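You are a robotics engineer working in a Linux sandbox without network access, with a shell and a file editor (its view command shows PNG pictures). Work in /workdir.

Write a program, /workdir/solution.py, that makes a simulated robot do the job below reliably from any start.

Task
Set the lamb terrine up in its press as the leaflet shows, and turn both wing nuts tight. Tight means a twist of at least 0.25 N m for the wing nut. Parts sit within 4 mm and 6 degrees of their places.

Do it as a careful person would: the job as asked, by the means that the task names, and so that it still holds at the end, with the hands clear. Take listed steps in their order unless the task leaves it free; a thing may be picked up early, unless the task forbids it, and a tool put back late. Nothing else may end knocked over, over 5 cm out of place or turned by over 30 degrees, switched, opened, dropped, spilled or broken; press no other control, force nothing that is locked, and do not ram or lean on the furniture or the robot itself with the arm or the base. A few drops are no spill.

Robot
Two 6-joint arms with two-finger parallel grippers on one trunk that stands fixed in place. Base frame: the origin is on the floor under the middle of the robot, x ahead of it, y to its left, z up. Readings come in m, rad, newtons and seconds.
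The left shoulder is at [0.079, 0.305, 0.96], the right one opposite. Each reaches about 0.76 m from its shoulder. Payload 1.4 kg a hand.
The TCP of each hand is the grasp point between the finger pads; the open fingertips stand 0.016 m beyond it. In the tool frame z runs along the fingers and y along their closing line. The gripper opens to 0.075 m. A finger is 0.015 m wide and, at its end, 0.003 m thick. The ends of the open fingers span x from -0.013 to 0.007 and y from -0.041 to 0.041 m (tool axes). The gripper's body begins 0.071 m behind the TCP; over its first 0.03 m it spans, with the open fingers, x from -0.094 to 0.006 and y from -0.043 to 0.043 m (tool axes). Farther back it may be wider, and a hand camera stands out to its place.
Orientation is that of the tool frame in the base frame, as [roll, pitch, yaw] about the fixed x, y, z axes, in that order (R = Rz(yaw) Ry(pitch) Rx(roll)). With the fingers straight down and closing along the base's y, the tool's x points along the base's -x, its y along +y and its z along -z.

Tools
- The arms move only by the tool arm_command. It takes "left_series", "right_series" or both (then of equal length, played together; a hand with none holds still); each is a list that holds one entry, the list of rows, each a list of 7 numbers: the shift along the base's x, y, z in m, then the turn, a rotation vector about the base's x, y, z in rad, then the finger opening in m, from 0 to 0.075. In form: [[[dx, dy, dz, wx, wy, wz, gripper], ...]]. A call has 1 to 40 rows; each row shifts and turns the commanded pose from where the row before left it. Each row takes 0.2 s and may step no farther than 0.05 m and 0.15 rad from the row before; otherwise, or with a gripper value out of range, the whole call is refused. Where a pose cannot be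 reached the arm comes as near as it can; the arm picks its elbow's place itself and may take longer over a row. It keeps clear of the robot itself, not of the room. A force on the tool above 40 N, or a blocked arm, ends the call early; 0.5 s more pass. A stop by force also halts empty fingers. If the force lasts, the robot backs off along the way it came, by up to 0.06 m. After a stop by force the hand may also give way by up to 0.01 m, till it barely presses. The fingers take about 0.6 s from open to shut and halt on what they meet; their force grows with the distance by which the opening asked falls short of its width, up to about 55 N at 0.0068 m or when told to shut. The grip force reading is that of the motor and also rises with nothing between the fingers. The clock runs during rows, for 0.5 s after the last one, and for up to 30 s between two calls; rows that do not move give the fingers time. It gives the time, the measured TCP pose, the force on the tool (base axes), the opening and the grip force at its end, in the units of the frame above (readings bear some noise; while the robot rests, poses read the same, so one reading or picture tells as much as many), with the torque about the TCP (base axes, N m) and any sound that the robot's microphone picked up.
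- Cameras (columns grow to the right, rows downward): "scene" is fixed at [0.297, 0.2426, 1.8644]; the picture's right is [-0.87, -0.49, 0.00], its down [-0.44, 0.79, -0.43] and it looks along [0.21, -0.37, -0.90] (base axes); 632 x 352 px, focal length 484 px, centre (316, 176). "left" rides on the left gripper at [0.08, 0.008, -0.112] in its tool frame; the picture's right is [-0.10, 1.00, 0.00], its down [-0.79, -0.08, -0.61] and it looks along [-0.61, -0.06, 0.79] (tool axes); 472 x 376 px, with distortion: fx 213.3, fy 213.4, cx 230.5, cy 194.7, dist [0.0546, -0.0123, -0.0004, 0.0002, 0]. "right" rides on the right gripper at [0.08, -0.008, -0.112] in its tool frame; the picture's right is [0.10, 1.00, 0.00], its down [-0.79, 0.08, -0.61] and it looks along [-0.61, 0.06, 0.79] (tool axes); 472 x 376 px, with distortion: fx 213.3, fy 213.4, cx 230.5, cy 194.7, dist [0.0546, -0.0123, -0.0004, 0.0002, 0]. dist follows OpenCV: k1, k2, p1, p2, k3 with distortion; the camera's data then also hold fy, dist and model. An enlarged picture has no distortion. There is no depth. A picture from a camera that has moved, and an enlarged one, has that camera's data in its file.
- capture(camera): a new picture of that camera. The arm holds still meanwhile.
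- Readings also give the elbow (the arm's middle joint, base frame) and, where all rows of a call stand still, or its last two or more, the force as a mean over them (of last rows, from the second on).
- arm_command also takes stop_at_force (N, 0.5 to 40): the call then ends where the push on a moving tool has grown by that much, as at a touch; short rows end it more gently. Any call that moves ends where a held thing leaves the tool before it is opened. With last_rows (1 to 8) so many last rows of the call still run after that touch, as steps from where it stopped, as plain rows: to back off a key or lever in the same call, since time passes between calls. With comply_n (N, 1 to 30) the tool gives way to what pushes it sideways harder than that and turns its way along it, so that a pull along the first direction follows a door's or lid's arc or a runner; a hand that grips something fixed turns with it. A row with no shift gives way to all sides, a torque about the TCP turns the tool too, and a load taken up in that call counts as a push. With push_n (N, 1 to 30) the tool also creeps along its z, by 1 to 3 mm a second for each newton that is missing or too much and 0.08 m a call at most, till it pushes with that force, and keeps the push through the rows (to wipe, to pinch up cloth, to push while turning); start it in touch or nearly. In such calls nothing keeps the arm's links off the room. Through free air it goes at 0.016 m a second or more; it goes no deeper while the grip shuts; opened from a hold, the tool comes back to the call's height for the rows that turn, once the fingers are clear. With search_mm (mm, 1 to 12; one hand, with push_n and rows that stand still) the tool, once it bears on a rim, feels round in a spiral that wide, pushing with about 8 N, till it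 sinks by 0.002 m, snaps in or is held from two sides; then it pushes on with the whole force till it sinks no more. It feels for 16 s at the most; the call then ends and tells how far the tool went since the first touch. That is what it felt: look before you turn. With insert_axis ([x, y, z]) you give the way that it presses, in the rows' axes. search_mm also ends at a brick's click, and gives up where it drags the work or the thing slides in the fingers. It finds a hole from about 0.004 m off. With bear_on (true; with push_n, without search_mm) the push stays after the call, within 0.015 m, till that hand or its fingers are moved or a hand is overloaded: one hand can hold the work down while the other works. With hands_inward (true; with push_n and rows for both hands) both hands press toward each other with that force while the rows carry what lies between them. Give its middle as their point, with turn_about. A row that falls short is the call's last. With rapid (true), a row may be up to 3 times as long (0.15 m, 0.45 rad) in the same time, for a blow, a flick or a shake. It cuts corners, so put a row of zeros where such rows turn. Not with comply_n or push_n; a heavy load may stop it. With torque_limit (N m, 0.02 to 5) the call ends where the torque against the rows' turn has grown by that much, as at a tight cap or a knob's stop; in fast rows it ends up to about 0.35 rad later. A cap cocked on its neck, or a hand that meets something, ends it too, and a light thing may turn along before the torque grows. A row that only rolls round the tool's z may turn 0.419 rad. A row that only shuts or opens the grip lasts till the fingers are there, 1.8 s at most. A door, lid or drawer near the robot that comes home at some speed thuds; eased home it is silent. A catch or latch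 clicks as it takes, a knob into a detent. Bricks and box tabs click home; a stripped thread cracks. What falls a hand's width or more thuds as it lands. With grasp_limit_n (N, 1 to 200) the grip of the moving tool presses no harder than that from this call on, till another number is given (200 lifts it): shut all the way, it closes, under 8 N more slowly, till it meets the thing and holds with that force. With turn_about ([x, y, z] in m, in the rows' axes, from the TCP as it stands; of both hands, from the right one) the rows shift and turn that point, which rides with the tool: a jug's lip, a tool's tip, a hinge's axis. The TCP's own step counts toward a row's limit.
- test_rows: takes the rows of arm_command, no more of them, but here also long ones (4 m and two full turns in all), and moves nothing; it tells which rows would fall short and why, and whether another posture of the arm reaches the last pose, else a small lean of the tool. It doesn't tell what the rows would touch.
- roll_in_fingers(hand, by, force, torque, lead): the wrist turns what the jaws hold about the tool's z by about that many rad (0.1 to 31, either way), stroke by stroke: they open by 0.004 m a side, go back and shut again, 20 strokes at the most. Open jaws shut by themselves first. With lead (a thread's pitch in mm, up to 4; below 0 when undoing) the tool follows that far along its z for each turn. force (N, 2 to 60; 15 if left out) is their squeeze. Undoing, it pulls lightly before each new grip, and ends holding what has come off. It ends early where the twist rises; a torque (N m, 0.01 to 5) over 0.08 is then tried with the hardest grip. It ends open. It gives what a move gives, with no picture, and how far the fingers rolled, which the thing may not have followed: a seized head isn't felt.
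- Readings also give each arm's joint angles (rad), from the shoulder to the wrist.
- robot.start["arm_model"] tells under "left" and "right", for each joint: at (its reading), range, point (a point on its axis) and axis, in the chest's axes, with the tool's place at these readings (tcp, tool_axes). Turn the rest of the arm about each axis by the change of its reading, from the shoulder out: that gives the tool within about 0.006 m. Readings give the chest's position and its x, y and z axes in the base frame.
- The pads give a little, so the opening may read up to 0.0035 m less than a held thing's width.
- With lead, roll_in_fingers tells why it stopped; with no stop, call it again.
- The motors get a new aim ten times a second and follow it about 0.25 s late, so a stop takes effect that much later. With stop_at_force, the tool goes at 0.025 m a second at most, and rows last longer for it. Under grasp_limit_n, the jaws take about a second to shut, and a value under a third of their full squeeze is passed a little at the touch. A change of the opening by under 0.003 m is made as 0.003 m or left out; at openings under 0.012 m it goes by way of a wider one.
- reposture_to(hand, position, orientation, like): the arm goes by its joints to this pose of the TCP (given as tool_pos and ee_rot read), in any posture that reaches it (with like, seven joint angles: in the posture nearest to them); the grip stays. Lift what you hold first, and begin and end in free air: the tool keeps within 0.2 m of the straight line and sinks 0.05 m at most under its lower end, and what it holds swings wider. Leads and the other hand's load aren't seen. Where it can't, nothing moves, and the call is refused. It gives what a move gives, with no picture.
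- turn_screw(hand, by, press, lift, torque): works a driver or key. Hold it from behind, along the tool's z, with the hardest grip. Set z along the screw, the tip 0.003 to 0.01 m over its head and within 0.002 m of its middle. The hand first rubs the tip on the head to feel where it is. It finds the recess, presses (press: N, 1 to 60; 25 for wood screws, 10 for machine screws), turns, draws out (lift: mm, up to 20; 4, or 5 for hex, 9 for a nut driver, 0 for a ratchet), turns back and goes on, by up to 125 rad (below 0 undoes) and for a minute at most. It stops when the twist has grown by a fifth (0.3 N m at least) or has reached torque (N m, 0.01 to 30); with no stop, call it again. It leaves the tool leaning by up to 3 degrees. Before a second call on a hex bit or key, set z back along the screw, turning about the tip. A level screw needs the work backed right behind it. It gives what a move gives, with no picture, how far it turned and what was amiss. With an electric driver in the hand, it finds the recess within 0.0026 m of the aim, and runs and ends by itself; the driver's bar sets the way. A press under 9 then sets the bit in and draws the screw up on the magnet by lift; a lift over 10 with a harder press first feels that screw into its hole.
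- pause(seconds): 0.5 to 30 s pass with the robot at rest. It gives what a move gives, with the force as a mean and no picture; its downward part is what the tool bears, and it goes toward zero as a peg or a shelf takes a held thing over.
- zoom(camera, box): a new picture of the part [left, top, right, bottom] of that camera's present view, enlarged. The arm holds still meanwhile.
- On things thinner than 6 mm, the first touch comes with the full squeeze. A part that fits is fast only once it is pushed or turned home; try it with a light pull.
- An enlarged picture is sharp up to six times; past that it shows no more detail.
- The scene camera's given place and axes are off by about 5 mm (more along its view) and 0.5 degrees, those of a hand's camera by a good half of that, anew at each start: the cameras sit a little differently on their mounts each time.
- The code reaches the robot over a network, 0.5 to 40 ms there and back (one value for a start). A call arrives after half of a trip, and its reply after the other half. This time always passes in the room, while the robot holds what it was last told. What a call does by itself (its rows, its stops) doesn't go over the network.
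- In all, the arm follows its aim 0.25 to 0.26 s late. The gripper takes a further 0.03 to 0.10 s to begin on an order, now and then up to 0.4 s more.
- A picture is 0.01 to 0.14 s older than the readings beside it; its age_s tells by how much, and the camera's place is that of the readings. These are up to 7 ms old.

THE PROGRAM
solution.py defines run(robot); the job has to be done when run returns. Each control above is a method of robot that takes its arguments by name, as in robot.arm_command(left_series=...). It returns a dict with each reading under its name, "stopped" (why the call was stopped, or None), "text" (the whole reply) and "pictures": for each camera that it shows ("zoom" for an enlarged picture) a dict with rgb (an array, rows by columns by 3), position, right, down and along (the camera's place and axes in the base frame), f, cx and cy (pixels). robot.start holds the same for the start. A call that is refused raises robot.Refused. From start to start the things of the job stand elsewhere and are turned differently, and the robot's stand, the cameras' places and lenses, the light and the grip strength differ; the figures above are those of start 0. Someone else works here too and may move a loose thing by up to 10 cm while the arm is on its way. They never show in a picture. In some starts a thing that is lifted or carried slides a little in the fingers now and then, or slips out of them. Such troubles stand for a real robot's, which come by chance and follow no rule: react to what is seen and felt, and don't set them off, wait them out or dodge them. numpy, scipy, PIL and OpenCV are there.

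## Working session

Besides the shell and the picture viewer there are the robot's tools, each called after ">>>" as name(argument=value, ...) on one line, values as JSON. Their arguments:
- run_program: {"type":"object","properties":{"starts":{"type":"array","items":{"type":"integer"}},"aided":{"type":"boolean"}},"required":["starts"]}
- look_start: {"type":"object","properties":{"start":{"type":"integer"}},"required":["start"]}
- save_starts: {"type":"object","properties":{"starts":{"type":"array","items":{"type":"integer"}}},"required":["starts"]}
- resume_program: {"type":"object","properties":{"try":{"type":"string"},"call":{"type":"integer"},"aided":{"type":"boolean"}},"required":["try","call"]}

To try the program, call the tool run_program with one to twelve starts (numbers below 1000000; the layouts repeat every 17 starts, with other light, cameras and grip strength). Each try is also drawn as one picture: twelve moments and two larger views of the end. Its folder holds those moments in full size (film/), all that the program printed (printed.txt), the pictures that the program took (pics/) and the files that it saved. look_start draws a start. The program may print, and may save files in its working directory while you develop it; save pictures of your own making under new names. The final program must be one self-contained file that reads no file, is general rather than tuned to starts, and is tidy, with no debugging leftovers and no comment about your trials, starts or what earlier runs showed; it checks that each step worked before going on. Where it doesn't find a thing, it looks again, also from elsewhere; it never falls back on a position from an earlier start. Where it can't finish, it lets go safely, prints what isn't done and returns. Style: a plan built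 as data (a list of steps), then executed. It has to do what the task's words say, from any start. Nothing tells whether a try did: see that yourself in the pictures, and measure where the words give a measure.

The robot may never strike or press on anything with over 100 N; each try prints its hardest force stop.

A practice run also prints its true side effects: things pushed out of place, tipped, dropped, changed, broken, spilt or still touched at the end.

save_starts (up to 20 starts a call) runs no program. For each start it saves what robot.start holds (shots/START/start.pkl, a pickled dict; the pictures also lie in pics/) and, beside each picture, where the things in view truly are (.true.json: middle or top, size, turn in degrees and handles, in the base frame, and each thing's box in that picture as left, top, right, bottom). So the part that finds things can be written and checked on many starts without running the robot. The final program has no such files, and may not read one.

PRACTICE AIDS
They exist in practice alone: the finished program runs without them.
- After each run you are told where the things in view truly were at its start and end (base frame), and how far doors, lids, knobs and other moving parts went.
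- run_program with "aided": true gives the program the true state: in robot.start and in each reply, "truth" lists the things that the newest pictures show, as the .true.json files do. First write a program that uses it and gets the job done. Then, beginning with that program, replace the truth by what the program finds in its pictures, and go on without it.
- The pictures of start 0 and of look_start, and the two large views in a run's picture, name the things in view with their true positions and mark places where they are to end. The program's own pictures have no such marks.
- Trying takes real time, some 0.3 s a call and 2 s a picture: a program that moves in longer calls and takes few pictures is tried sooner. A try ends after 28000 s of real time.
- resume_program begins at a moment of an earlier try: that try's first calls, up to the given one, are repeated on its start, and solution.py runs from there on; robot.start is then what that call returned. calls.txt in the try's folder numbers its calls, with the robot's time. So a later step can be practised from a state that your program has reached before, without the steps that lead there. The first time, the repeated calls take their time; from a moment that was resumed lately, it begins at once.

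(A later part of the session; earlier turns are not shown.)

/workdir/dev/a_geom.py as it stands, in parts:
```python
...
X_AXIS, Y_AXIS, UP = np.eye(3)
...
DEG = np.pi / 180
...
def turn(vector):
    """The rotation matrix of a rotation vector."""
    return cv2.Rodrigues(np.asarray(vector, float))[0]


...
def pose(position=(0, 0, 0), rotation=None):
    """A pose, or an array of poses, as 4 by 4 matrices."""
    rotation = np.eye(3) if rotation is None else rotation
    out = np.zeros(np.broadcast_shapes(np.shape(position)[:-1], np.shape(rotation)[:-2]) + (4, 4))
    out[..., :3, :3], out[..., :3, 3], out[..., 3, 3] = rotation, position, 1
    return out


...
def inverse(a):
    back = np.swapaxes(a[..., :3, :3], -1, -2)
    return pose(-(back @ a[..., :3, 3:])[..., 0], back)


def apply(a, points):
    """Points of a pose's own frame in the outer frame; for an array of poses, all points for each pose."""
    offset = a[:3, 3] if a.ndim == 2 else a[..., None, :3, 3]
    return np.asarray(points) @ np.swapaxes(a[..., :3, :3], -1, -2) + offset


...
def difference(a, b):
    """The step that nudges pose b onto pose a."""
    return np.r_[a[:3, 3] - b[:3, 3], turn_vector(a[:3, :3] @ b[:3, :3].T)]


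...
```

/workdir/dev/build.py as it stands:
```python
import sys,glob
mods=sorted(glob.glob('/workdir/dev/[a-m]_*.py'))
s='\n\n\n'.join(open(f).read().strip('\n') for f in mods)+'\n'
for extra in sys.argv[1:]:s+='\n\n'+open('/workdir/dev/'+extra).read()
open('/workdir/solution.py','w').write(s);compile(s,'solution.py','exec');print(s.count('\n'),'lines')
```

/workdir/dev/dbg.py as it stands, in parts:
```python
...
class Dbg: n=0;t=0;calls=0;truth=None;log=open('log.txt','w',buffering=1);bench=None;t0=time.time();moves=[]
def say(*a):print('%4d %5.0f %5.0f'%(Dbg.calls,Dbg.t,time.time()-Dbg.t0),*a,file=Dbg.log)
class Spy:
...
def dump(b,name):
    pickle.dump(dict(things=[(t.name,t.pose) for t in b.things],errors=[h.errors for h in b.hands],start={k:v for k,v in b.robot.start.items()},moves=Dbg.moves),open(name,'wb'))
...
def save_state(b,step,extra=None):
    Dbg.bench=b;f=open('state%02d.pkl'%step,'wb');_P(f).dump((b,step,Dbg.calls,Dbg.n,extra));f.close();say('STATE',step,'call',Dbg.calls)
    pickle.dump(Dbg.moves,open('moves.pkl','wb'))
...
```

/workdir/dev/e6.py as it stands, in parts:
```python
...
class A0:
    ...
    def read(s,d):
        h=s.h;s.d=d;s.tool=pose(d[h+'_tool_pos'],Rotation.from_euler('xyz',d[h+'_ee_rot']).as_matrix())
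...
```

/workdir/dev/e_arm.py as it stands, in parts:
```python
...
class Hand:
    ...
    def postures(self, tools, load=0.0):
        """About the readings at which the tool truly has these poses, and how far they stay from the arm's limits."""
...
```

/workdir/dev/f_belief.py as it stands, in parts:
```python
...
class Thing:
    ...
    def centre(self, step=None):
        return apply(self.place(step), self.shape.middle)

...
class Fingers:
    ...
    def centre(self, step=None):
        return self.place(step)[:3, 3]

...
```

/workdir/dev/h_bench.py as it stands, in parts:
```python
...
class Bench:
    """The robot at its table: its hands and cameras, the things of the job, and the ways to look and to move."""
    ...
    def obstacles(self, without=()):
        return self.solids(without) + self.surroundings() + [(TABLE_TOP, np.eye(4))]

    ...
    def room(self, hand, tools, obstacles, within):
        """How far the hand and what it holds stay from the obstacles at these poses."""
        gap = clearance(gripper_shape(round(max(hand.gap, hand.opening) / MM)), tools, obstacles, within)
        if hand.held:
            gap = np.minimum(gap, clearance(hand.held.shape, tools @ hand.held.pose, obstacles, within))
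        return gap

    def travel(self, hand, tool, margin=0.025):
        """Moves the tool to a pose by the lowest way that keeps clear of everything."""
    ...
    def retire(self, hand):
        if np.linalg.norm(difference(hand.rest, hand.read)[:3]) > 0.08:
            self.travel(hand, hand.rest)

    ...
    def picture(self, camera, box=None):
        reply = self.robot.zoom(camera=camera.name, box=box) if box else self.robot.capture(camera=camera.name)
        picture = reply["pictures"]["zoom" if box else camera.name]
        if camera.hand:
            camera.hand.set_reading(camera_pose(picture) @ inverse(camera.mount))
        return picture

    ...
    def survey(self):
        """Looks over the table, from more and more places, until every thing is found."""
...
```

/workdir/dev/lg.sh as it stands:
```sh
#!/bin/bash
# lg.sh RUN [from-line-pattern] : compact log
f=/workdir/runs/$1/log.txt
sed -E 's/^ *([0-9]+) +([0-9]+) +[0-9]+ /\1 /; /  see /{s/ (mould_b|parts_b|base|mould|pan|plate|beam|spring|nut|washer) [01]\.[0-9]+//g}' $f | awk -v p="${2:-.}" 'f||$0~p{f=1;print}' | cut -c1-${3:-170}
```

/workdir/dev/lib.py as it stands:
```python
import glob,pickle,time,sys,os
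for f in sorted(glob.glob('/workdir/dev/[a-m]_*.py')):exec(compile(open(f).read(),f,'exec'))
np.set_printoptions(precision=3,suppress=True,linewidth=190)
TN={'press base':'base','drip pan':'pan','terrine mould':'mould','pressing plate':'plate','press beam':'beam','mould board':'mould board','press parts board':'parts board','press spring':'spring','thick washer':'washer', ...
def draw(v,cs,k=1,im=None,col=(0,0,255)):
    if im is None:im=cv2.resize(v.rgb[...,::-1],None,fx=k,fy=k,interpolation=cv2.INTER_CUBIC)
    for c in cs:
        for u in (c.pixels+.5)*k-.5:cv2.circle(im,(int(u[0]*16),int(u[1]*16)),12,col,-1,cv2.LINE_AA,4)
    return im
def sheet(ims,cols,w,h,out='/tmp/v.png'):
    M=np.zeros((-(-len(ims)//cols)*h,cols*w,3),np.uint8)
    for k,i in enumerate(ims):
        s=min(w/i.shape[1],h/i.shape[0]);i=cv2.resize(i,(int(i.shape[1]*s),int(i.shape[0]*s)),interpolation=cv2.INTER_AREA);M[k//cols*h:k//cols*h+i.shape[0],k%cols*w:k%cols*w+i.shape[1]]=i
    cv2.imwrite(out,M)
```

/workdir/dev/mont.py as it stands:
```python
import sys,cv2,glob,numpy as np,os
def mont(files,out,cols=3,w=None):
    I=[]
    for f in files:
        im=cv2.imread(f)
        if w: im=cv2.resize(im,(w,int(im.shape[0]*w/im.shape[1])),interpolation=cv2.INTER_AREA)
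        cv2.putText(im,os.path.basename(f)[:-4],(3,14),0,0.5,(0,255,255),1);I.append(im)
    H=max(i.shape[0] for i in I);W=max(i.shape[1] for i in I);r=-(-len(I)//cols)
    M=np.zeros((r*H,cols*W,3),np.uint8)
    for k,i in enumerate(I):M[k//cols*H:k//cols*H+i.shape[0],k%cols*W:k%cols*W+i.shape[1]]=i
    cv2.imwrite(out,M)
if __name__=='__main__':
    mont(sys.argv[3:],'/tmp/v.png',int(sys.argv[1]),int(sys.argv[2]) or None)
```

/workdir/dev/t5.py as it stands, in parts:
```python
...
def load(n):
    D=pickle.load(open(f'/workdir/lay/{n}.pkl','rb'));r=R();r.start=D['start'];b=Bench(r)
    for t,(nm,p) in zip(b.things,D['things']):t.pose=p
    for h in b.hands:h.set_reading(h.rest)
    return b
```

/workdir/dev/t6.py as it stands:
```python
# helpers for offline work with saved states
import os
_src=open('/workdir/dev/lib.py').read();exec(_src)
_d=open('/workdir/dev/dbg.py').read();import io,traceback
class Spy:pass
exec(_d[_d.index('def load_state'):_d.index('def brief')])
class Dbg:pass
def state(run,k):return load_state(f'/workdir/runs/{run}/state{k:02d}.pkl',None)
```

```bash
cd /workdir/dev; for s in 0 1 3 7; do echo == $s; ./lg.sh 015_start$s | tail -9 | cut -c1-200; done; echo == 12;  ./lg.sh 015_start12 carry_base
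```

```text
== 0
31   see 6 left f685 z2.7
31   see 7 left f685 z1.9
34   see 8 right f228 z3.3
36   see 9 right f630 z3.5 *fingers 0.97
38   see 10 right f418 z2.1 *fingers 0.97
48   see 11 right f685 z2.9
48   see 12 right f685 z1.7
49 END Trouble('there is no site for the base within reach')
49 STATE 99 call 49
== 1
78   see 20 left f553 z1.3 *pan 0.79(15 8 -0|0/0)
79   settle 0.5 -1.9 3.4 a0.6 > 1x > -1.6 0.7 -1.2 a0.4
81   see 21 left f510 z0.6 *pan 0.84(15 8 -0|0/0)
83   settle -0.9 -3.2 0.8 a0.1 > 2x > -1.0 0.3 -0.8 a0.3
84   shut [2.4]
85 STOPPED stopped in row 7 (left hand): the held thing left the tool; the commanded pose is now the measured one
85 TEXT ['stopped in row 7 (left hand): the held thing left the tool; the commanded pose is now the measured one']
85 END Trouble('a move was stopped: stopped in row 7 (left hand): the held thing left the tool; the commanded pose is now the measured one')
85 STATE 99 call 85
== 3
70    -> left lean 20 w2 [380 214 760 t160 y87] to [281 -178 739 t0 y90]
73   see 19 left f383 z1.9 *pan 0.47(88 -2 -1|0/0)
76   see 20 left f558 z1.5 *pan 0.48(88 -2 -1|0/0)
77   settle 2.1 2.1 2.9 a0.3 > 1x > -0.9 -0.4 0.8 a0.3
79   see 21 left f533 z2.2 *pan 0.51(88 -2 -1|0/0)
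83   settle 0.9 4.3 12.5 a1.2 > 4x > -0.3 2.8 11.4 a0.9
84   shut [0.0]
84 END Trouble('the fingers missed the pan')
84 STATE 99 call 84
== 7
111   see 30 right f488 z2.7 *plate 0.89(8 2 1|0/0)
111 STATE 3 call 111
111 park nut [410 -8 740 t0 y0]
111 inspect nut
115   see 31 left f1231 z0.2 *nut 0.10(50 241 2|0/90)
120   see 32 left f1278 z0.1 *nut 0.04(50 241 2|0/90)
125   see 33 left f1279 z0.2 *nut 0.09(50 241 2|0/90)
127 END Trouble("the nut isn't where it was")
127 STATE 99 call 127
== 12
109 carry_base [420 176 740 t0 y89]
112   see 27 left f324 z3.6 *base 0.62(15 -4 -0|0/0)
114   see 28 right f329 z1.7 *base 0.48(15 -3 -0|0/0)
117   see 29 left f341 z1.4 *base 0.60(15 -3 -0|0/0)
118   see 30 right f340 z2.4 *base 0.65(15 -3 -0|0/0)
121   settle -2.5 1.9 -0.5 a0.2 -0.3 0.5 3.6 a0.4 > 3x > 0.5 0.1 -0.6 a0.1 0.3 0.5 0.5 a0.1
122   shut [7.4, 7.4]
127   see 31 left f293 z4.0 *base 0.84(15 -1 0|1/0)
128   see 32 right f327 z4.9 *base 0.63(15 -2 0|1/0)
128 base [418 172 740 t0 y91] ready True
142   see 33 scene f1934 z2.0
142   see 34 scene f1934 z1.7
142 STATE 3 call 142
142 take pan
142 route pan
142    -> right lean 30 w2 [566 -140 750 t150 y180] to [418 173 765 t0 y91]
145   see 35 right f418 z2.8 *pan 0.55(11 -2 0|0/0)
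147   see 36 right f394 z1.2 *pan 0.70(11 -13 -0|0/0)
149   see 37 right f594 z1.7 *pan 0.70(11 -13 -0|0/0)
151   settle -4.1 2.7 1.9 a0.2 > 2x > 1.1 -0.1 0.2 a0.4
153   see 38 right f536 z1.8 *pan 0.67(11 -13 -0|0/0)
153   settle -0.2 0.5 -0.5 a0.4 > 0x > -0.2 0.5 -0.5 a0.4
154   shut [2.1]
156   see 39 right f353 z1.3 *pan 0.78(13 -12 -1|3/1)
156 insert pan 0
156 line_up pan 0
156 END Trouble('there is no clear way for the hand')
156 STATE 99 call 156
```

```bash
cd /workdir/dev; ./lg.sh 015_start12 | head -64 | cut -c1-150; grep -E "see (33|34|35|36)" ../runs/015_start12/log.txt; python mont.py 3 600 ../runs/015_start12/see03{1,2,5,6}.jpg ../runs/015_start3/see0{19,21}.jpg
```

```text
13   see 1 scene f1934 z-1.0 
13   see 2 scene f1934 z2.4
15   see 3 left f228 z3.4
17   see 4 left f631 z2.9 *fingers 0.97
19   see 5 left f445 z3.6 *fingers 0.98
29   see 6 left f685 z3.6
29   see 7 left f685 z2.4
32   see 8 right f228 z3.0
34   see 9 right f630 z2.9 *fingers 0.98
36   see 10 right f445 z2.1 *fingers 0.97
46   see 11 right f685 z2.9
46   see 12 right f685 z2.0
47 site [420 176 740 t0 y89] [('pan', '[573 -197 730 t0 y0]'), ('plate', '[285 28 730 t0 y90]')]
47 STATE 0 call 47
47 park pan [573 -197 730 t0 y0]
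47 take pan
47 route pan
47    -> right lean 30 w2 [387 200 759 t150 y-91] to [573 -197 730 t0 y0]
51   see 13 right f388 z4.1 *pan 0.64(16 -2 -1|0/0)
53   see 14 right f568 z1.6 *pan 0.71(16 -3 -1|0/0)
54   settle -0.4 -0.7 3.1 a0.4 > 1x > 0.2 0.9 -0.1 a0.2
56   see 15 right f550 z1.8 *pan 0.71(16 -3 -1|0/0)
60   settle 2.6 0.5 5.1 a0.6 > 4x > 2.0 2.5 5.1 a0.7
61   shut [2.1]
63   see 16 right f364 z2.2 *pan 0.68(17 -2 0|2/3)
63 set_down pan [573 -197 730 t0 y0]
65   settle 2.5 4.6 8.3 a1.2 > 1x > 0.2 1.9 1.6 a0.4
66   see 17 right f371 z2.6 *pan 0.76(12 -17 -3|0/1)
69   settle -0.2 0.0 3.0 a0.4 > 2x > -0.2 -0.0 -1.1 a0.1
71 let_go right
74   see 18 right f399 z2.9 *pan 0.72(10 -13 -0|1/0)
74 STATE 1 call 74
74 park plate [285 28 730 t0 y90]
74 take plate
74 route plate
74    -> left lean 0 w23 [377 70 775 t180 y180] to [285 28 730 t0 y90]
78   see 19 left f397 z4.0 *plate 0.77(17 -4 0|0/0)
80   see 20 left f581 z2.2 *plate 0.86(17 -4 0|0/0)
81   settle 1.0 1.4 3.7 a0.4 > 1x > 0.1 1.3 -1.0 a0.2
83   see 21 left f501 z1.6 *plate 0.88(16 -4 0|0/0)
84   settle 1.7 0.6 -0.4 a0.2 > 1x > -0.4 0.6 -1.2 a0.3
85   shut [23.4]
87   see 22 left f363 z2.4 *plate 0.87(17 -5 -0|1/1)
87 set_down plate [285 28 730 t0 y90]
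88   settle -0.2 -1.3 2.2 a0.5 > 0x > -0.2 -1.3 2.2 a0.5
89   see 23 left f382 z4.2 *plate 0.86(13 -2 1|0/1)
91   settle 0.8 -1.0 3.2 a0.6 > 1x > -0.2 0.2 -0.4 a0.2
93 let_go left
96   see 24 left f446 z2.5 *plate 0.81(11 -3 -10|2/0)
96 STATE 2 call 96
109   see 25 scene f1934 z2.2
109   see 26 scene f1934 z1.8
109 carry_base [420 176 740 t0 y89]
112   see 27 left f324 z3.6 *base 0.62(15 -4 -0|0/0)
114   see 28 right f329 z1.7 *base 0.48(15 -3 -0|0/0)
117   see 29 left f341 z1.4 *base 0.60(15 -3 -0|0/0)
118   see 30 right f340 z2.4 *base 0.65(15 -3 -0|0/0)
121   settle -2.5 1.9 -0.5 a0.2 -0.3 0.5 3.6 a0.4 > 3x > 0.5 0.1 -0.6 a0.1 0.3 0.5 0.5 a0.1
122   shut [7.4, 7.4]
127   see 31 left f293 z4.0 *base 0.84(15 -1 0|1/0)
128   see 32 right f327 z4.9 *base 0.63(15 -2 0|1/0)
128 base [418 172 740 t0 y91] ready True
142   see 33 scene f1934 z2.0
142   see 34 scene f1934 z1.7
 142   223   346   see 33 scene f1934 z2.0 mould_b 0.94 parts_b 0.94 base 0.66 mould 0.95 pan 0.72 plate 0.88 beam 0.92 spring 0.91 spring 0.86 nut 0.89 nut 0.88 washer 0.93 washer 0.92
 142   223   347   see 34 scene f1934 z1.7 mould_b 0.94 parts_b 0.93 base 0.67 mould 0.95 pan 0.72 plate 0.88 beam 0.92 spring 0.91 spring 0.86 nut 0.90 nut 0.88 washer 0.93 washer 0.92
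 145   232   354   see 35 right f418 z2.8 *pan 0.55(11 -2 0|0/0)
 147   232   356   see 36 right f394 z1.2 *pan 0.70(11 -13 -0|0/0)
```

View /tmp/v.png

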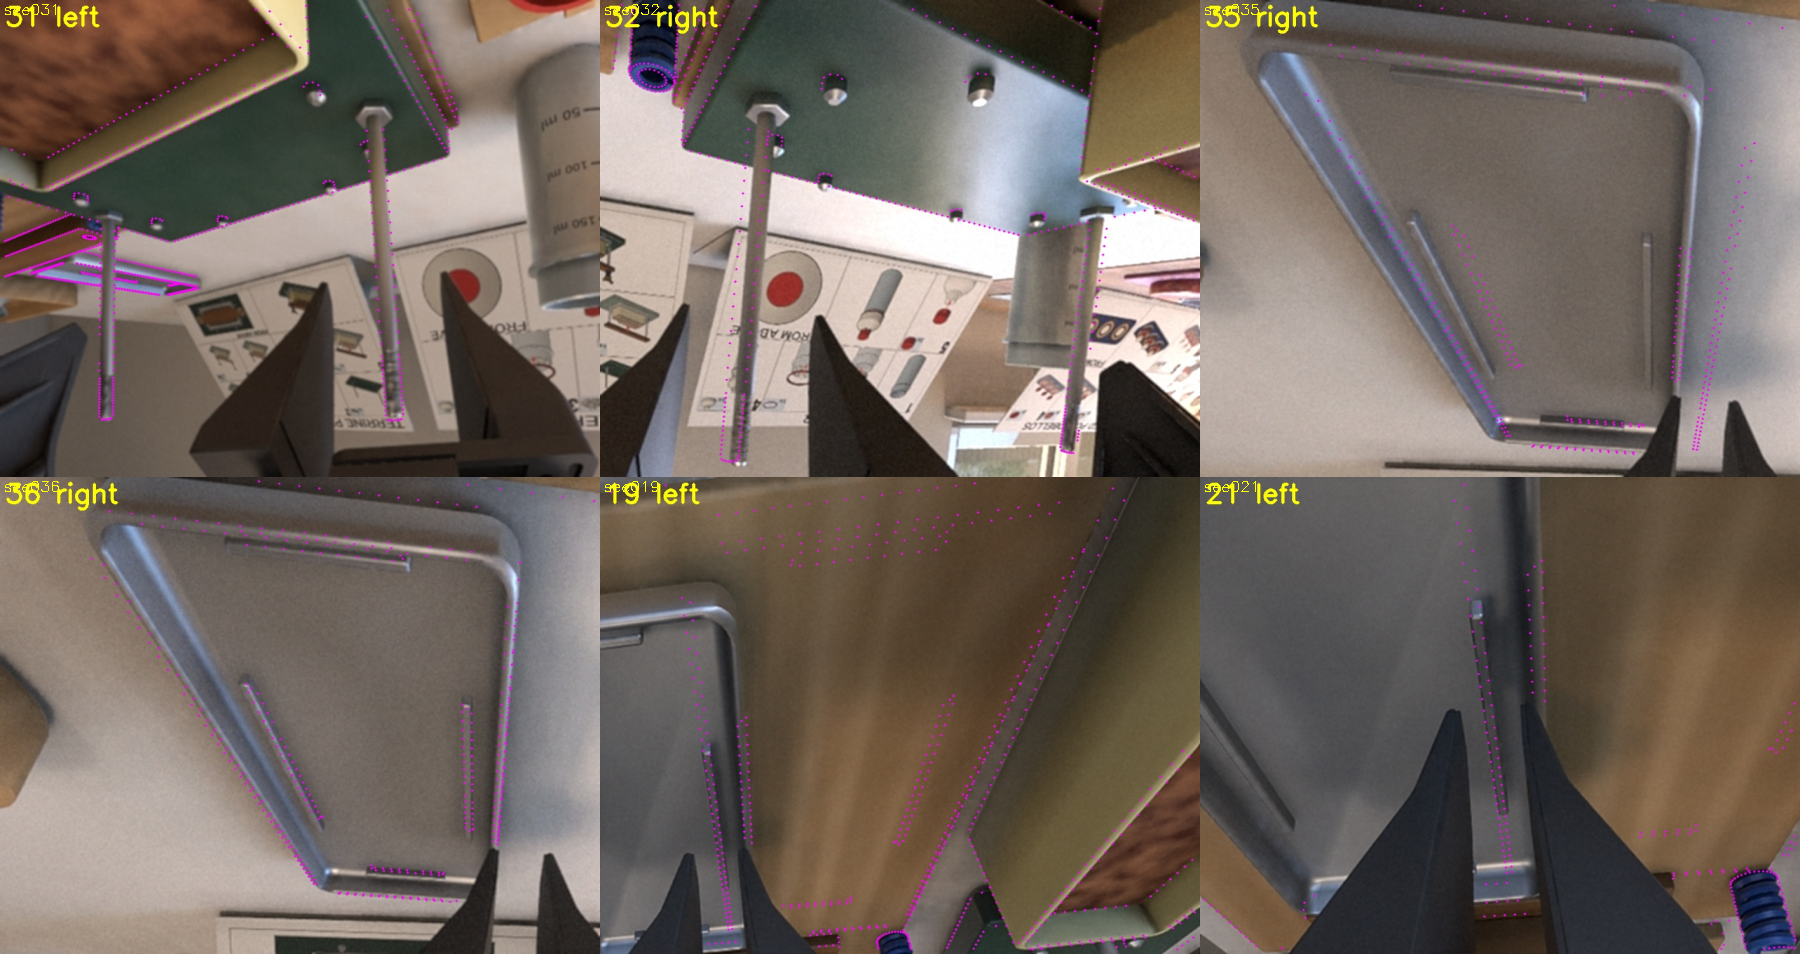

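```bash
cd /workdir/dev; export OMP_NUM_THREADS=1 OPENBLAS_NUM_THREADS=1
cat > /tmp/t8.py <<'E'
exec(open('/workdir/dev/t6.py').read())
np.set_printoptions(precision=1,suppress=True,linewidth=190)
for k in (0,1,2,3,99):
    b,_,_=state('015_start12',k);sd=np.sqrt(np.diag(b.belief.covariance))
    for h in b.hands:
        print(k,h.name[0],h.errors[:18]*1e3,'cam',difference(h.camera.pose,h.camera.mount)*1e3)
        if k in(0,99):print('   sd',sd[h.slot][:18]*1e3,sd[h.camera.slot]*1e3)
    print('  scene',difference(b.scene.pose,b.scene.mount)*1e3,sd[b.scene.slot]*1e3, 'pan',b.things[4].centre()*1e3)
M=pickle.load(open('/workdir/runs/015_start12/moves.pkl','rb'))
for m in M:
    if m['h']=='right' and m['n'] in(31,50,52,64,65,73,113,126,144,148):print(m['n'],np.round(m['q'],2).tolist())
E
python /tmp/t8.py; ls ../runs/015_start12/pics | head -5; cat cal4.py | head -40
```

```text
0 l [-20.7 -27.9   5.5 -50.5  51.8  -1.    0.    0.1   0.4   7.    4.   -0.    0.1  -0.3  -0.1   0.4  -0.1  -1. ] cam [ 0.3 -0.2 -2.9 -3.7 -2.3  0.2]
   sd [ 7.6 13.1 13.   5.8  4.1  7.5  0.   1.2  1.2  3.5  5.   3.   2.5  2.5  2.5  2.5  2.5  2.3] [0.5 0.6 0.5 3.1 3.8 3.7]
0 r [  5.7  20.3 -28.    3.9 -31.1 -23.    0.    0.8  -0.2   7.    4.   -0.    0.    0.3   0.5  -0.7  -1.4   0.1] cam [ 0.2 -0.1 -2.4  0.2  2.9  2.2]
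   sd [ 9.5 12.4 12.8  5.5  4.2 10.4  0.   1.2  1.2  3.5  5.   3.   2.5  2.4  2.4  1.5  1.7  2.3] [0.5 0.6 0.5 3.1 4.1 3.7]
  scene [  7.8   2.7   0.1   2.8  -9.3 -11.6] [3.3 2.9 1.1 1.4 1.5 6.3] pan [432.2 218.5 747.3]
1 l [-31.8  -6.6 -16.2 -49.6  48.7   9.    0.    0.4  -0.    7.    4.1  -0.    0.2  -0.1   0.3   0.9  -0.1  -0.9] cam [ 0.3 -0.5 -3.  -5.8 -1.8 -0.9]
1 r [-22.1  16.  -26.4  -2.  -31.2   9.6   0.    0.6  -0.1   7.7   4.6  -0.   -2.5   1.   -0.6  -2.2  -1.9   0.8] cam [-0.4  0.2 -3.   2.2  9.3  2.5]
  scene [ 11.2  -3.8   0.1   2.1  -9.3 -10.4] [3.  2.3 1.1 1.4 1.5 5.3] pan [ 571.7 -193.8  737.9]
2 l [-23.  -10.3  -1.9 -53.6  49.9   8.1   0.    0.7  -0.9   7.5   3.   -0.   -0.4  -1.2   2.2   1.1  -3.4  -3.5] cam [ 0.5  0.  -3.2 -3.  -2.4  1.7]
2 r [-21.2  17.1 -27.   -2.  -30.7   9.4   0.    0.6  -0.2   7.5   4.6  -0.   -2.6   0.9  -0.6  -2.1  -1.9   0.8] cam [-0.5  0.2 -3.   2.4  9.7  2.7]
  scene [ 11.5  -2.6   0.4   1.6  -8.9 -10. ] [2.2 2.2 1.1 1.4 1.5 3.6] pan [ 571.7 -193.1  737.9]
3 l [-19.9 -26.    7.6 -58.4  48.2   2.7   0.    1.8  -1.1   4.6   3.   -0.   -2.1   0.    0.9   0.5  -1.   -1.1] cam [ 0.6  0.1 -3.3 -2.6 -3.6  2. ]
3 r [-19.5  29.4 -32.5   0.  -27.8  12.1   0.   -0.2  -0.4  11.8   6.    0.   -2.9   0.3  -0.5  -2.1  -3.3   0.7] cam [-0.3  0.2 -2.9  2.4  8.5  2.9]
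  scene [10.5 -2.8  0.4  1.9 -9.1 -6.6] [1.3 1.3 0.6 0.8 0.9 1.9] pan [ 572.8 -183.2  738.2]
99 l [-19.2 -26.1   7.7 -58.3  48.4   2.7   0.    1.8  -1.1   4.5   3.   -0.   -2.1   0.    0.9   0.5  -0.9  -1.1] cam [ 0.6  0.1 -3.2 -2.5 -3.6  2. ]
   sd [2.4 5.1 6.1 3.5 3.1 3.8 0.  0.4 1.  1.9 4.8 3.  0.9 0.5 0.5 0.7 2.1 1.3] [0.3 0.5 0.4 2.4 2.4 3.4]
99 r [-18.9  30.8 -35.2  -0.  -29.5  11.7   0.   -0.2  -0.2  11.8   6.8   0.   -3.1   0.2  -0.4  -2.   -1.8   0.8] cam [-0.4  0.1 -3.   1.6  9.1  2.2]
   sd [1.9 4.7 6.5 3.4 2.9 3.9 0.  0.3 1.  2.2 4.9 3.  0.5 0.5 0.4 0.9 1.  1.1] [0.3 0.5 0.4 2.5 2.3 3.4]
  scene [10.6 -2.9  0.4  2.  -9.1 -6. ] [1.3 1.3 0.6 0.8 0.9 1.8] pan [ 576.5 -191.3  772.4]
31 [0.51, 0.07, 0.1, -0.17, 0.01, -0.22]
50 [0.95, 1.05, -0.59, -0.97, 0.24, 0.54]
52 [0.98, 1.13, -0.65, -0.97, 0.24, 0.52]
64 [0.35, 0.79, -0.12, -1.19, -0.15, -0.29]
65 [0.35, 0.8, -0.11, -1.19, -0.16, -0.29]
73 [0.37, 0.77, 0.0, -1.25, -0.16, -0.3]
113 [0.44, 0.61, 0.23, -1.8, 0.02, -0.02]
126 [0.99, 0.42, 0.5, -1.79, -0.49, -0.41]
144 [0.37, 0.78, -0.04, -1.25, -0.14, -0.31]
148 [0.35, 0.86, -0.06, -1.3, -0.13, -0.3]
000_left.json
000_left.png
000_right.json
000_right.png
000_scene.json
exec(open('/workdir/dev/a_geom.py').read());from kin import Kin
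import pickle
np.set_printoptions(precision=2,suppress=True,linewidth=190)
V=pickle.load(open('/tmp/cal_out.pkl','rb'))
def lever(K,q):
    p,R,Ps,As=K.fk(q,True)
    hand=p+R@[-0.03,0,-0.12]
    masses=[(0.9,(Ps[1]+Ps[2])/2,1),(0.9,(Ps[2]+Ps[3])/2,2),(0.4,Ps[3],2),(0.4,Ps[5],4),(0.9,hand,5)]
    tau=np.array([sum(m*np.cross(c-Ps[i],[0,0,-9.81])@As[i] for m,c,k in masses if k>=i) for i in range(6)])
    return tau,np.vstack([np.cross(As,p-Ps).T,As.T])
for feats in('oh','ohg','ohgb','ohgs','ohgsb','ohgl','ohgsl'):
  print('==',feats)
  for si,st in enumerate((10,7)):
    am=pickle.load(open(f'/tmp/cal{st}.pkl','rb'))[2];log=pickle.load(open(f'/workdir/runs/006_start{st}/log.pkl','rb'))['log']
    for h in('right','left'):
        K=Kin(am[h],np.array([0,0,.96]));W=[v for v in V if v[0]==si and v[1]['h']==h]
        mv=[l for l in log if l['k']=='move' and l['h']==h];dirs={};state=np.zeros(6);qp=mv[0]['q0']
        for l in mv: state=np.clip(state+(l['q']-qp)/0.01,-1,1);qp=l['q'];dirs[tuple(l['q'].round(6))]=state.copy()
        A=[];B=[];C_=[];M=[]
        for s,l,rep,C,iv in W:
            tool=pose(l['p'],l['R']);tau,J=lever(K,l['q']);toc=np.eye(6);toc[:3,3:]=-skew(rep[:3,3]-l['p'])
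            cols=[toc@J*.03,np.kron(np.eye(2),rep[:3,:3])*np.r_[[.003]*3,[.006]*3]]
            if'g'in feats:cols.append(toc@J*tau*.02)
            if's'in feats:cols.append(toc@J*np.tanh(tau/.1)*.01)
            if'b'in feats:cols.append(toc@J*dirs[tuple(l['q'].round(6))]*.01)
            if'l'in feats:cols.append(toc@J*(l['q']-[0,.3,1.5,1,1.57,0])*.01)
            A.append(np.hstack(cols));B.append(difference(C,rep));C_.append(iv+np.diag([.0003**2]*3+[.002**2]*3));M.append(np.linalg.inv(toc))
        H=np.eye(A[0].shape[1]);g=0
        for a,b,c in zip(A,B,C_):w=np.linalg.inv(c);H=H+a.T@w@a;g=g+a.T@w@b
        x=np.linalg.solve(H,g);r=np.array([m@(b-a@x) for a,b,m in zip(A,B,M)])*np.r_[[1000]*3,[1/DEG]*3]
        print(st,h[0],'rms',1.48*np.median(abs(r),0),'x',x if feats in('ohgsb',) else '')
```

```bash
cd /workdir; python - <<'E'
import json,glob
f=glob.glob('shots/12/pics/*scene.true.json')[0];d=json.load(open(f));print(type(d));d=d if isinstance(d,list) else list(d.values())[0]
for x in d[:3]:print(x)
E
cat dev/e5.py | head -30
```

```text
<class 'dict'>
import time
np.set_printoptions(precision=1,suppress=True,linewidth=170)
class A0:
    def __init__(s,r,h):
        s.r,s.h=r,h;s.K=Chain(r.start['arm_model'][h],np.array(r.start['chest position']));s.read(r.start);s.aim=s.tool.copy();s.g=.075
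    def read(s,d):
        h=s.h;s.d=d;s.tool=pose(d[h+'_tool_pos'],Rotation.from_euler('xyz',d[h+'_ee_rot']).as_matrix());s.f=np.array(d[h+'_wrist_force']);s.m=np.array(d[h+'_moment'])
    def send(s,poses,**kw):
        rows=rows_between([s.aim]+list(poses),s.g)
        for k in range(0,len(rows),40):s.read(s.r.arm_command(**{s.h+'_series':[rows[k:k+40].tolist()]},**kw))
        s.aim=poses[-1]
    def joint(s,T):
        a,b=s.K.solve(s.aim)[0],s.K.solve(T)[0];n=int(abs(a-b).max()/.06)+2;s.send(list(s.K.tool(np.linspace(a,b,n)[1:])))
def run(robot):
    A=A0(robot,'right');rng=np.random.default_rng(0);U=np.r_[[1e3]*3,[1/DEG]*3]
    for it in range(6):
        T=pose([rng.uniform(.33,.45),rng.uniform(-.3,-.1),.92],turn([0,-.15,0])@turn(UP*rng.uniform(-1.2,1.2))@A.K.down)
        if A.K.solve(T)[1]<.05:continue
        A.joint(T);e=[difference(A.tool,T)*U];t0=A.d['t']
        A.send([A.aim]*3);e.append(difference(A.tool,T)*U)
        if it%2==0:
            for k in range(5):A.send([nudged(A.aim,difference(T,A.tool)*.8)]);e.append(difference(A.tool,T)*U)
        else:
            for k in range(3):
                c=nudged(A.aim,difference(T,A.tool)*(k>0));q=A.K.solve(c)[0]
                A.send([A.K.tool(q+a*np.array([.5,.7,1,1,1,1])) for a in(.02,-.02,.015,-.015,.01,-.01,.005,0)]);e.append(difference(A.tool,T)*U)
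        print('iter' if it%2==0 else 'dither',' '.join(str(x[:3])+'%.1f'%np.linalg.norm(x[3:]) for x in e),'t %.1f'%(A.d['t']-t0))
        e=[]
        for k in range(6):A.send(line(A.aim,shifted(A.aim,-UP*.004),.002));e.append(difference(A.tool,shifted(T,-UP*.004*(k+1)))*U)
        print('  down',' '.join(str(x[:3]) for x in e));e=[];T0=A.toolTraceback (most recent call last):
  File "<stdin>", line 3, in <module>
TypeError: 'float' object is not subscriptable
```

```bash
cd /workdir; head -c 900 $(ls shots/12/pics/*scene.true.json)
```

```text
{"time_s": 0.0, "things": [{"name": "press base", "centre": [0.582, 0.051, 0.816], "size": [0.26, 0.125, 0.172], "yaw": 94.0, "tilt": 0, "foot_top_z": [0.73, 0.902], "box": [234, 108, 326, 183]}, {"name": "drip pan", "centre": [0.42, 0.215, 0.748], "size": [0.175, 0.089, 0.016], "yaw": -90.0, "tilt": 0, "foot_top_z": [0.74, 0.756], "box": [216, 189, 281, 236]}, {"name": "terrine mould", "centre": [0.305, 0.22, 0.77], "size": [0.15, 0.058, 0.06], "yaw": -90.0, "tilt": 0, "foot_top_z": [0.74, 0.8], "box": [230, 224, 288, 267]}, {"name": "pressing plate", "centre": [0.365, 0.073, 0.758], "size": [0.142, 0.05, 0.036], "yaw": 0.0, "tilt": 0, "foot_top_z": [0.74, 0.776], "box": [283, 188, 317, 236]}, {"name": "press beam", "centre": [0.433, -0.125, 0.748], "size": [0.25, 0.03, 0.016], "yaw": -90.0, "tilt": 0, "foot_top_z": [0.74, 0.756], "box": [311, 152, 389, 187]}, {"name": "press spring", "
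```

```bash
cd /workdir/dev; cat > r5.py <<'E'
def run(robot):
    spy=Spy(robot);b=Bench(spy);b.survey();save_state(b,0);rng=np.random.default_rng(1);out=[]
    for h in b.hands:
        k=0
        while k<26:
            lean=rng.uniform(0,65)*DEG;az=rng.normal(0,.7)
            T=pose((rng.uniform(.25,.62),rng.uniform(-.35,.3),rng.uniform(.84,.98)),turn(np.array([np.sin(az),-np.cos(az),0])*lean)@turn(UP*rng.uniform(-3,3))@h.chain.down)
            if h.postures(T)[1]<.06 or h.room(h,T[None],b.obstacles(),.035)[0]<.035:continue
            c=inverse(T@h.camera.pose);p=apply(c,np.array([t.centre() for t in b.things]))
            if np.sum((p[:,2]>.05)&(np.abs(p[:,:2]/p[:,2:])<[.9,.6]).all(1)&(p[:,2]<.45))<6:continue
            try:b.travel(h,T)
            except Trouble as e:say(e);continue
            k+=1;pic=b.picture(h.camera);out.append((h.name,h.angles,h.play,pic))
        b.retire(h)
    pickle.dump((out,Dbg.truth,robot.start['truth']),open('cal.pkl','wb'))
E
python build.py dbg.py r5.py
```

```text
2352 lines
```

>>> run_program(starts=[12,1], aided=true)

```text
start 12: the program crashed; ended at 71 s after 47 calls; force stops 0; side effects: none; picture: runs/016_start12/film.png
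truly, at the start (base frame, m): press base middle [0.582, 0.051, 0.816], turned 94.0 degrees; drip pan middle [0.42, 0.215, 0.748], turned -90.0 degrees; terrine mould middle [0.305, 0.22, 0.77], turned -90.0 degrees; pressing plate middle [0.365, 0.073, 0.758], turned 0.0 degrees; press beam middle [0.433, -0.125, 0.748], turned -90.0 degrees; press spring middle [0.422, 0.023, 0.745], turned 95.0 degrees; thick washer middle [0.365, -0.16, 0.749], turned 90.0 degrees; press spring middle [0.367, -0.016, 0.755], turned -99.0 degrees; thick washer middle [0.365, -0.22, 0.749], turned 90.0 degrees; wing nut middle [0.293, -0.1, 0.748], turned 151.0 degrees; wing nut middle [0.309, -0.243, 0.748], turned 124.0 degrees; spout cap middle [0.292, 0.46, 0.748], turned 90.0 degrees; shaker lid middle [0.377, 0.468, 0.766], turned 90.0 degrees; mixing wheel middle [0.292, 0.375, 0.754], turned 90.0 degrees; press parts board middle [0.365, -0.125, 0.743], turned -90.0 degrees; drying board middle [0.337, 0.42, 0.739], turned -90.0 degrees
truly, at the end (base frame, m): press base middle [0.582, 0.051, 0.816], turned 94.0 degrees; drip pan middle [0.42, 0.215, 0.748], turned -90.0 degrees; terrine mould middle [0.305, 0.22, 0.77], turned -90.0 degrees; pressing plate middle [0.365, 0.073, 0.758], turned 0.0 degrees; press beam middle [0.433, -0.125, 0.748], turned -90.0 degrees; press spring middle [0.422, 0.023, 0.745], turned 95.0 degrees; thick washer middle [0.365, -0.16, 0.749], turned 90.0 degrees; press spring middle [0.367, -0.016, 0.755], turned -99.0 degrees; thick washer middle [0.365, -0.22, 0.749], turned 90.0 degrees; wing nut middle [0.293, -0.1, 0.748], turned 151.0 degrees; wing nut middle [0.309, -0.243, 0.748], turned 124.0 degrees; spout cap middle [0.292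, 0.46, 0.748], turned 90.0 degrees; goat cheese round middle [0.267, 0.673, 0.748], turned 90.0 degrees; mixing wheel middle [0.292, 0.375, 0.754], turned 90.0 degrees; shaker lid middle [0.377, 0.468, 0.766], turned 90.0 degrees; drying board middle [0.337, 0.42, 0.739], turned -90.0 degrees
Traceback (most recent call last):
  File "solution.py", line 2345, in run
    if h.postures(T)[1]<.06 or h.room(h,T[None],b.obstacles(),.035)[0]<.035:continue
                               ^^^^^^
AttributeError: 'Hand' object has no attribute 'room'

start 1: the program crashed; ended at 70 s after 45 calls; force stops 0; side effects: none; picture: runs/016_start1/film.png
truly, at the start (base frame, m): press base middle [0.621, -0.027, 0.816], turned -89.0 degrees; drip pan middle [0.464, 0.121, 0.748], turned -89.0 degrees; terrine mould middle [0.349, 0.123, 0.77], turned -89.0 degrees; pressing plate middle [0.412, -0.022, 0.758], turned 1.0 degrees; press beam middle [0.48, -0.223, 0.748], turned -91.0 degrees; press spring middle [0.423, -0.171, 0.755], turned -92.0 degrees; thick washer middle [0.411, -0.256, 0.749], turned 89.0 degrees; press spring middle [0.505, -0.002, 0.755], turned 96.0 degrees; thick washer middle [0.41, -0.316, 0.749], turned 89.0 degrees; wing nut middle [0.359, -0.216, 0.748], turned -142.0 degrees; wing nut middle [0.399, -0.354, 0.748], turned 10.0 degrees; spout cap middle [0.342, 0.36, 0.748], turned 90.0 degrees; shaker lid middle [0.427, 0.368, 0.766], turned 90.0 degrees; press parts board middle [0.412, -0.222, 0.743], turned -91.0 degrees; mixing wheel middle [0.342, 0.275, 0.754], turned 90.0 degrees; drying board middle [0.387, 0.32, 0.739], turned -90.0 degrees
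truly, at the end (base frame, m): press base middle [0.621, -0.027, 0.816], turned -89.0 degrees; drip pan middle [0.464, 0.121, 0.748], turned -89.0 degrees; terrine mould middle [0.349, 0.123, 0.77], turned -89.0 degrees; pressing plate middle [0.412, -0.022, 0.758], turned 1.0 degrees; press beam middle [0.48, -0.223, 0.748], turned -91.0 degrees; press spring middle [0.423, -0.171, 0.755], turned -92.0 degrees; thick washer middle [0.411, -0.256, 0.749], turned 89.0 degrees; press spring middle [0.505, -0.002, 0.755], turned 96.0 degrees; thick washer middle [0.41, -0.316, 0.749], turned 89.0 degrees; wing nut middle [0.359, -0.216, 0.748], turned -142.0 degrees; wing nut middle [0.399, -0.354, 0.748], turned 10.0 degrees; goat cheese round middle [0.317, 0.573, 0.748], turned 90.0 degrees; spout cap middle [0.342, 0.36, 0.748], turned 90.0 degrees; lamb patty middle [0.417, 0.607, 0.747], turned 90.0 degrees; topping board middle [0.317, 0.765, 0.735], turned -90.0 degrees; mixing wheel middle [0.342, 0.275, 0.754], turned 90.0 degrees
Traceback (most recent call last):
  File "solution.py", line 2345, in run
    if h.postures(T)[1]<.06 or h.room(h,T[None],b.obstacles(),.035)[0]<.035:continue
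                               ^^^^^^
AttributeError: 'Hand' object has no attribute 'room'
```

```bash
cd /workdir/dev; sed -i 's/h.room(h,/b.room(h,/' r5.py; python build.py dbg.py r5.py
```

```text
2352 lines
```

>>> run_program(starts=[12], aided=true)

```text
start 12: the program ran to its end; ended at 315 s after 156 calls; force stops 0; side effects: none; picture: runs/017_start12/film.png
truly, at the start (base frame, m): press base middle [0.582, 0.051, 0.816], turned 94.0 degrees; drip pan middle [0.42, 0.215, 0.748], turned -90.0 degrees; terrine mould middle [0.305, 0.22, 0.77], turned -90.0 degrees; pressing plate middle [0.365, 0.073, 0.758], turned 0.0 degrees; press beam middle [0.433, -0.125, 0.748], turned -90.0 degrees; press spring middle [0.422, 0.023, 0.745], turned 95.0 degrees; thick washer middle [0.365, -0.16, 0.749], turned 90.0 degrees; press spring middle [0.367, -0.016, 0.755], turned -99.0 degrees; thick washer middle [0.365, -0.22, 0.749], turned 90.0 degrees; wing nut middle [0.293, -0.1, 0.748], turned 151.0 degrees; wing nut middle [0.309, -0.243, 0.748], turned 124.0 degrees; spout cap middle [0.292, 0.46, 0.748], turned 90.0 degrees; shaker lid middle [0.377, 0.468, 0.766], turned 90.0 degrees; mixing wheel middle [0.292, 0.375, 0.754], turned 90.0 degrees; press parts board middle [0.365, -0.125, 0.743], turned -90.0 degrees; drying board middle [0.337, 0.42, 0.739], turned -90.0 degrees
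truly, at the end (base frame, m): press base middle [0.582, 0.051, 0.816], turned 94.0 degrees; drip pan middle [0.42, 0.215, 0.748], turned -90.0 degrees; terrine mould middle [0.305, 0.22, 0.77], turned -90.0 degrees; pressing plate middle [0.365, 0.073, 0.758], turned 0.0 degrees; press beam middle [0.433, -0.125, 0.748], turned -90.0 degrees; press spring middle [0.422, 0.023, 0.745], turned 95.0 degrees; thick washer middle [0.365, -0.16, 0.749], turned 90.0 degrees; press spring middle [0.367, -0.016, 0.755], turned -99.0 degrees; thick washer middle [0.365, -0.22, 0.749], turned 90.0 degrees; wing nut middle [0.293, -0.1, 0.748], turned 151.0 degrees; wing nut middle [0.309, -0.243, 0.748], turned 124.0 degrees; spout cap middle [0.292, 0.46, 0.748], turned 90.0 degrees; goat cheese round middle [0.267, 0.673, 0.748], turned 90.0 degrees; mixing wheel middle [0.292, 0.375, 0.754], turned 90.0 degrees; tea towel middle [0.388, -0.429, 0.759], its own corners [[0.537, -0.384, 0.737], [0.4, -0.407, 0.737], [0.268, -0.503, 0.748], [0.359, -0.442, 0.788]], 19% lying open; shaker lid middle [0.377, 0.468, 0.766], turned 90.0 degrees
```

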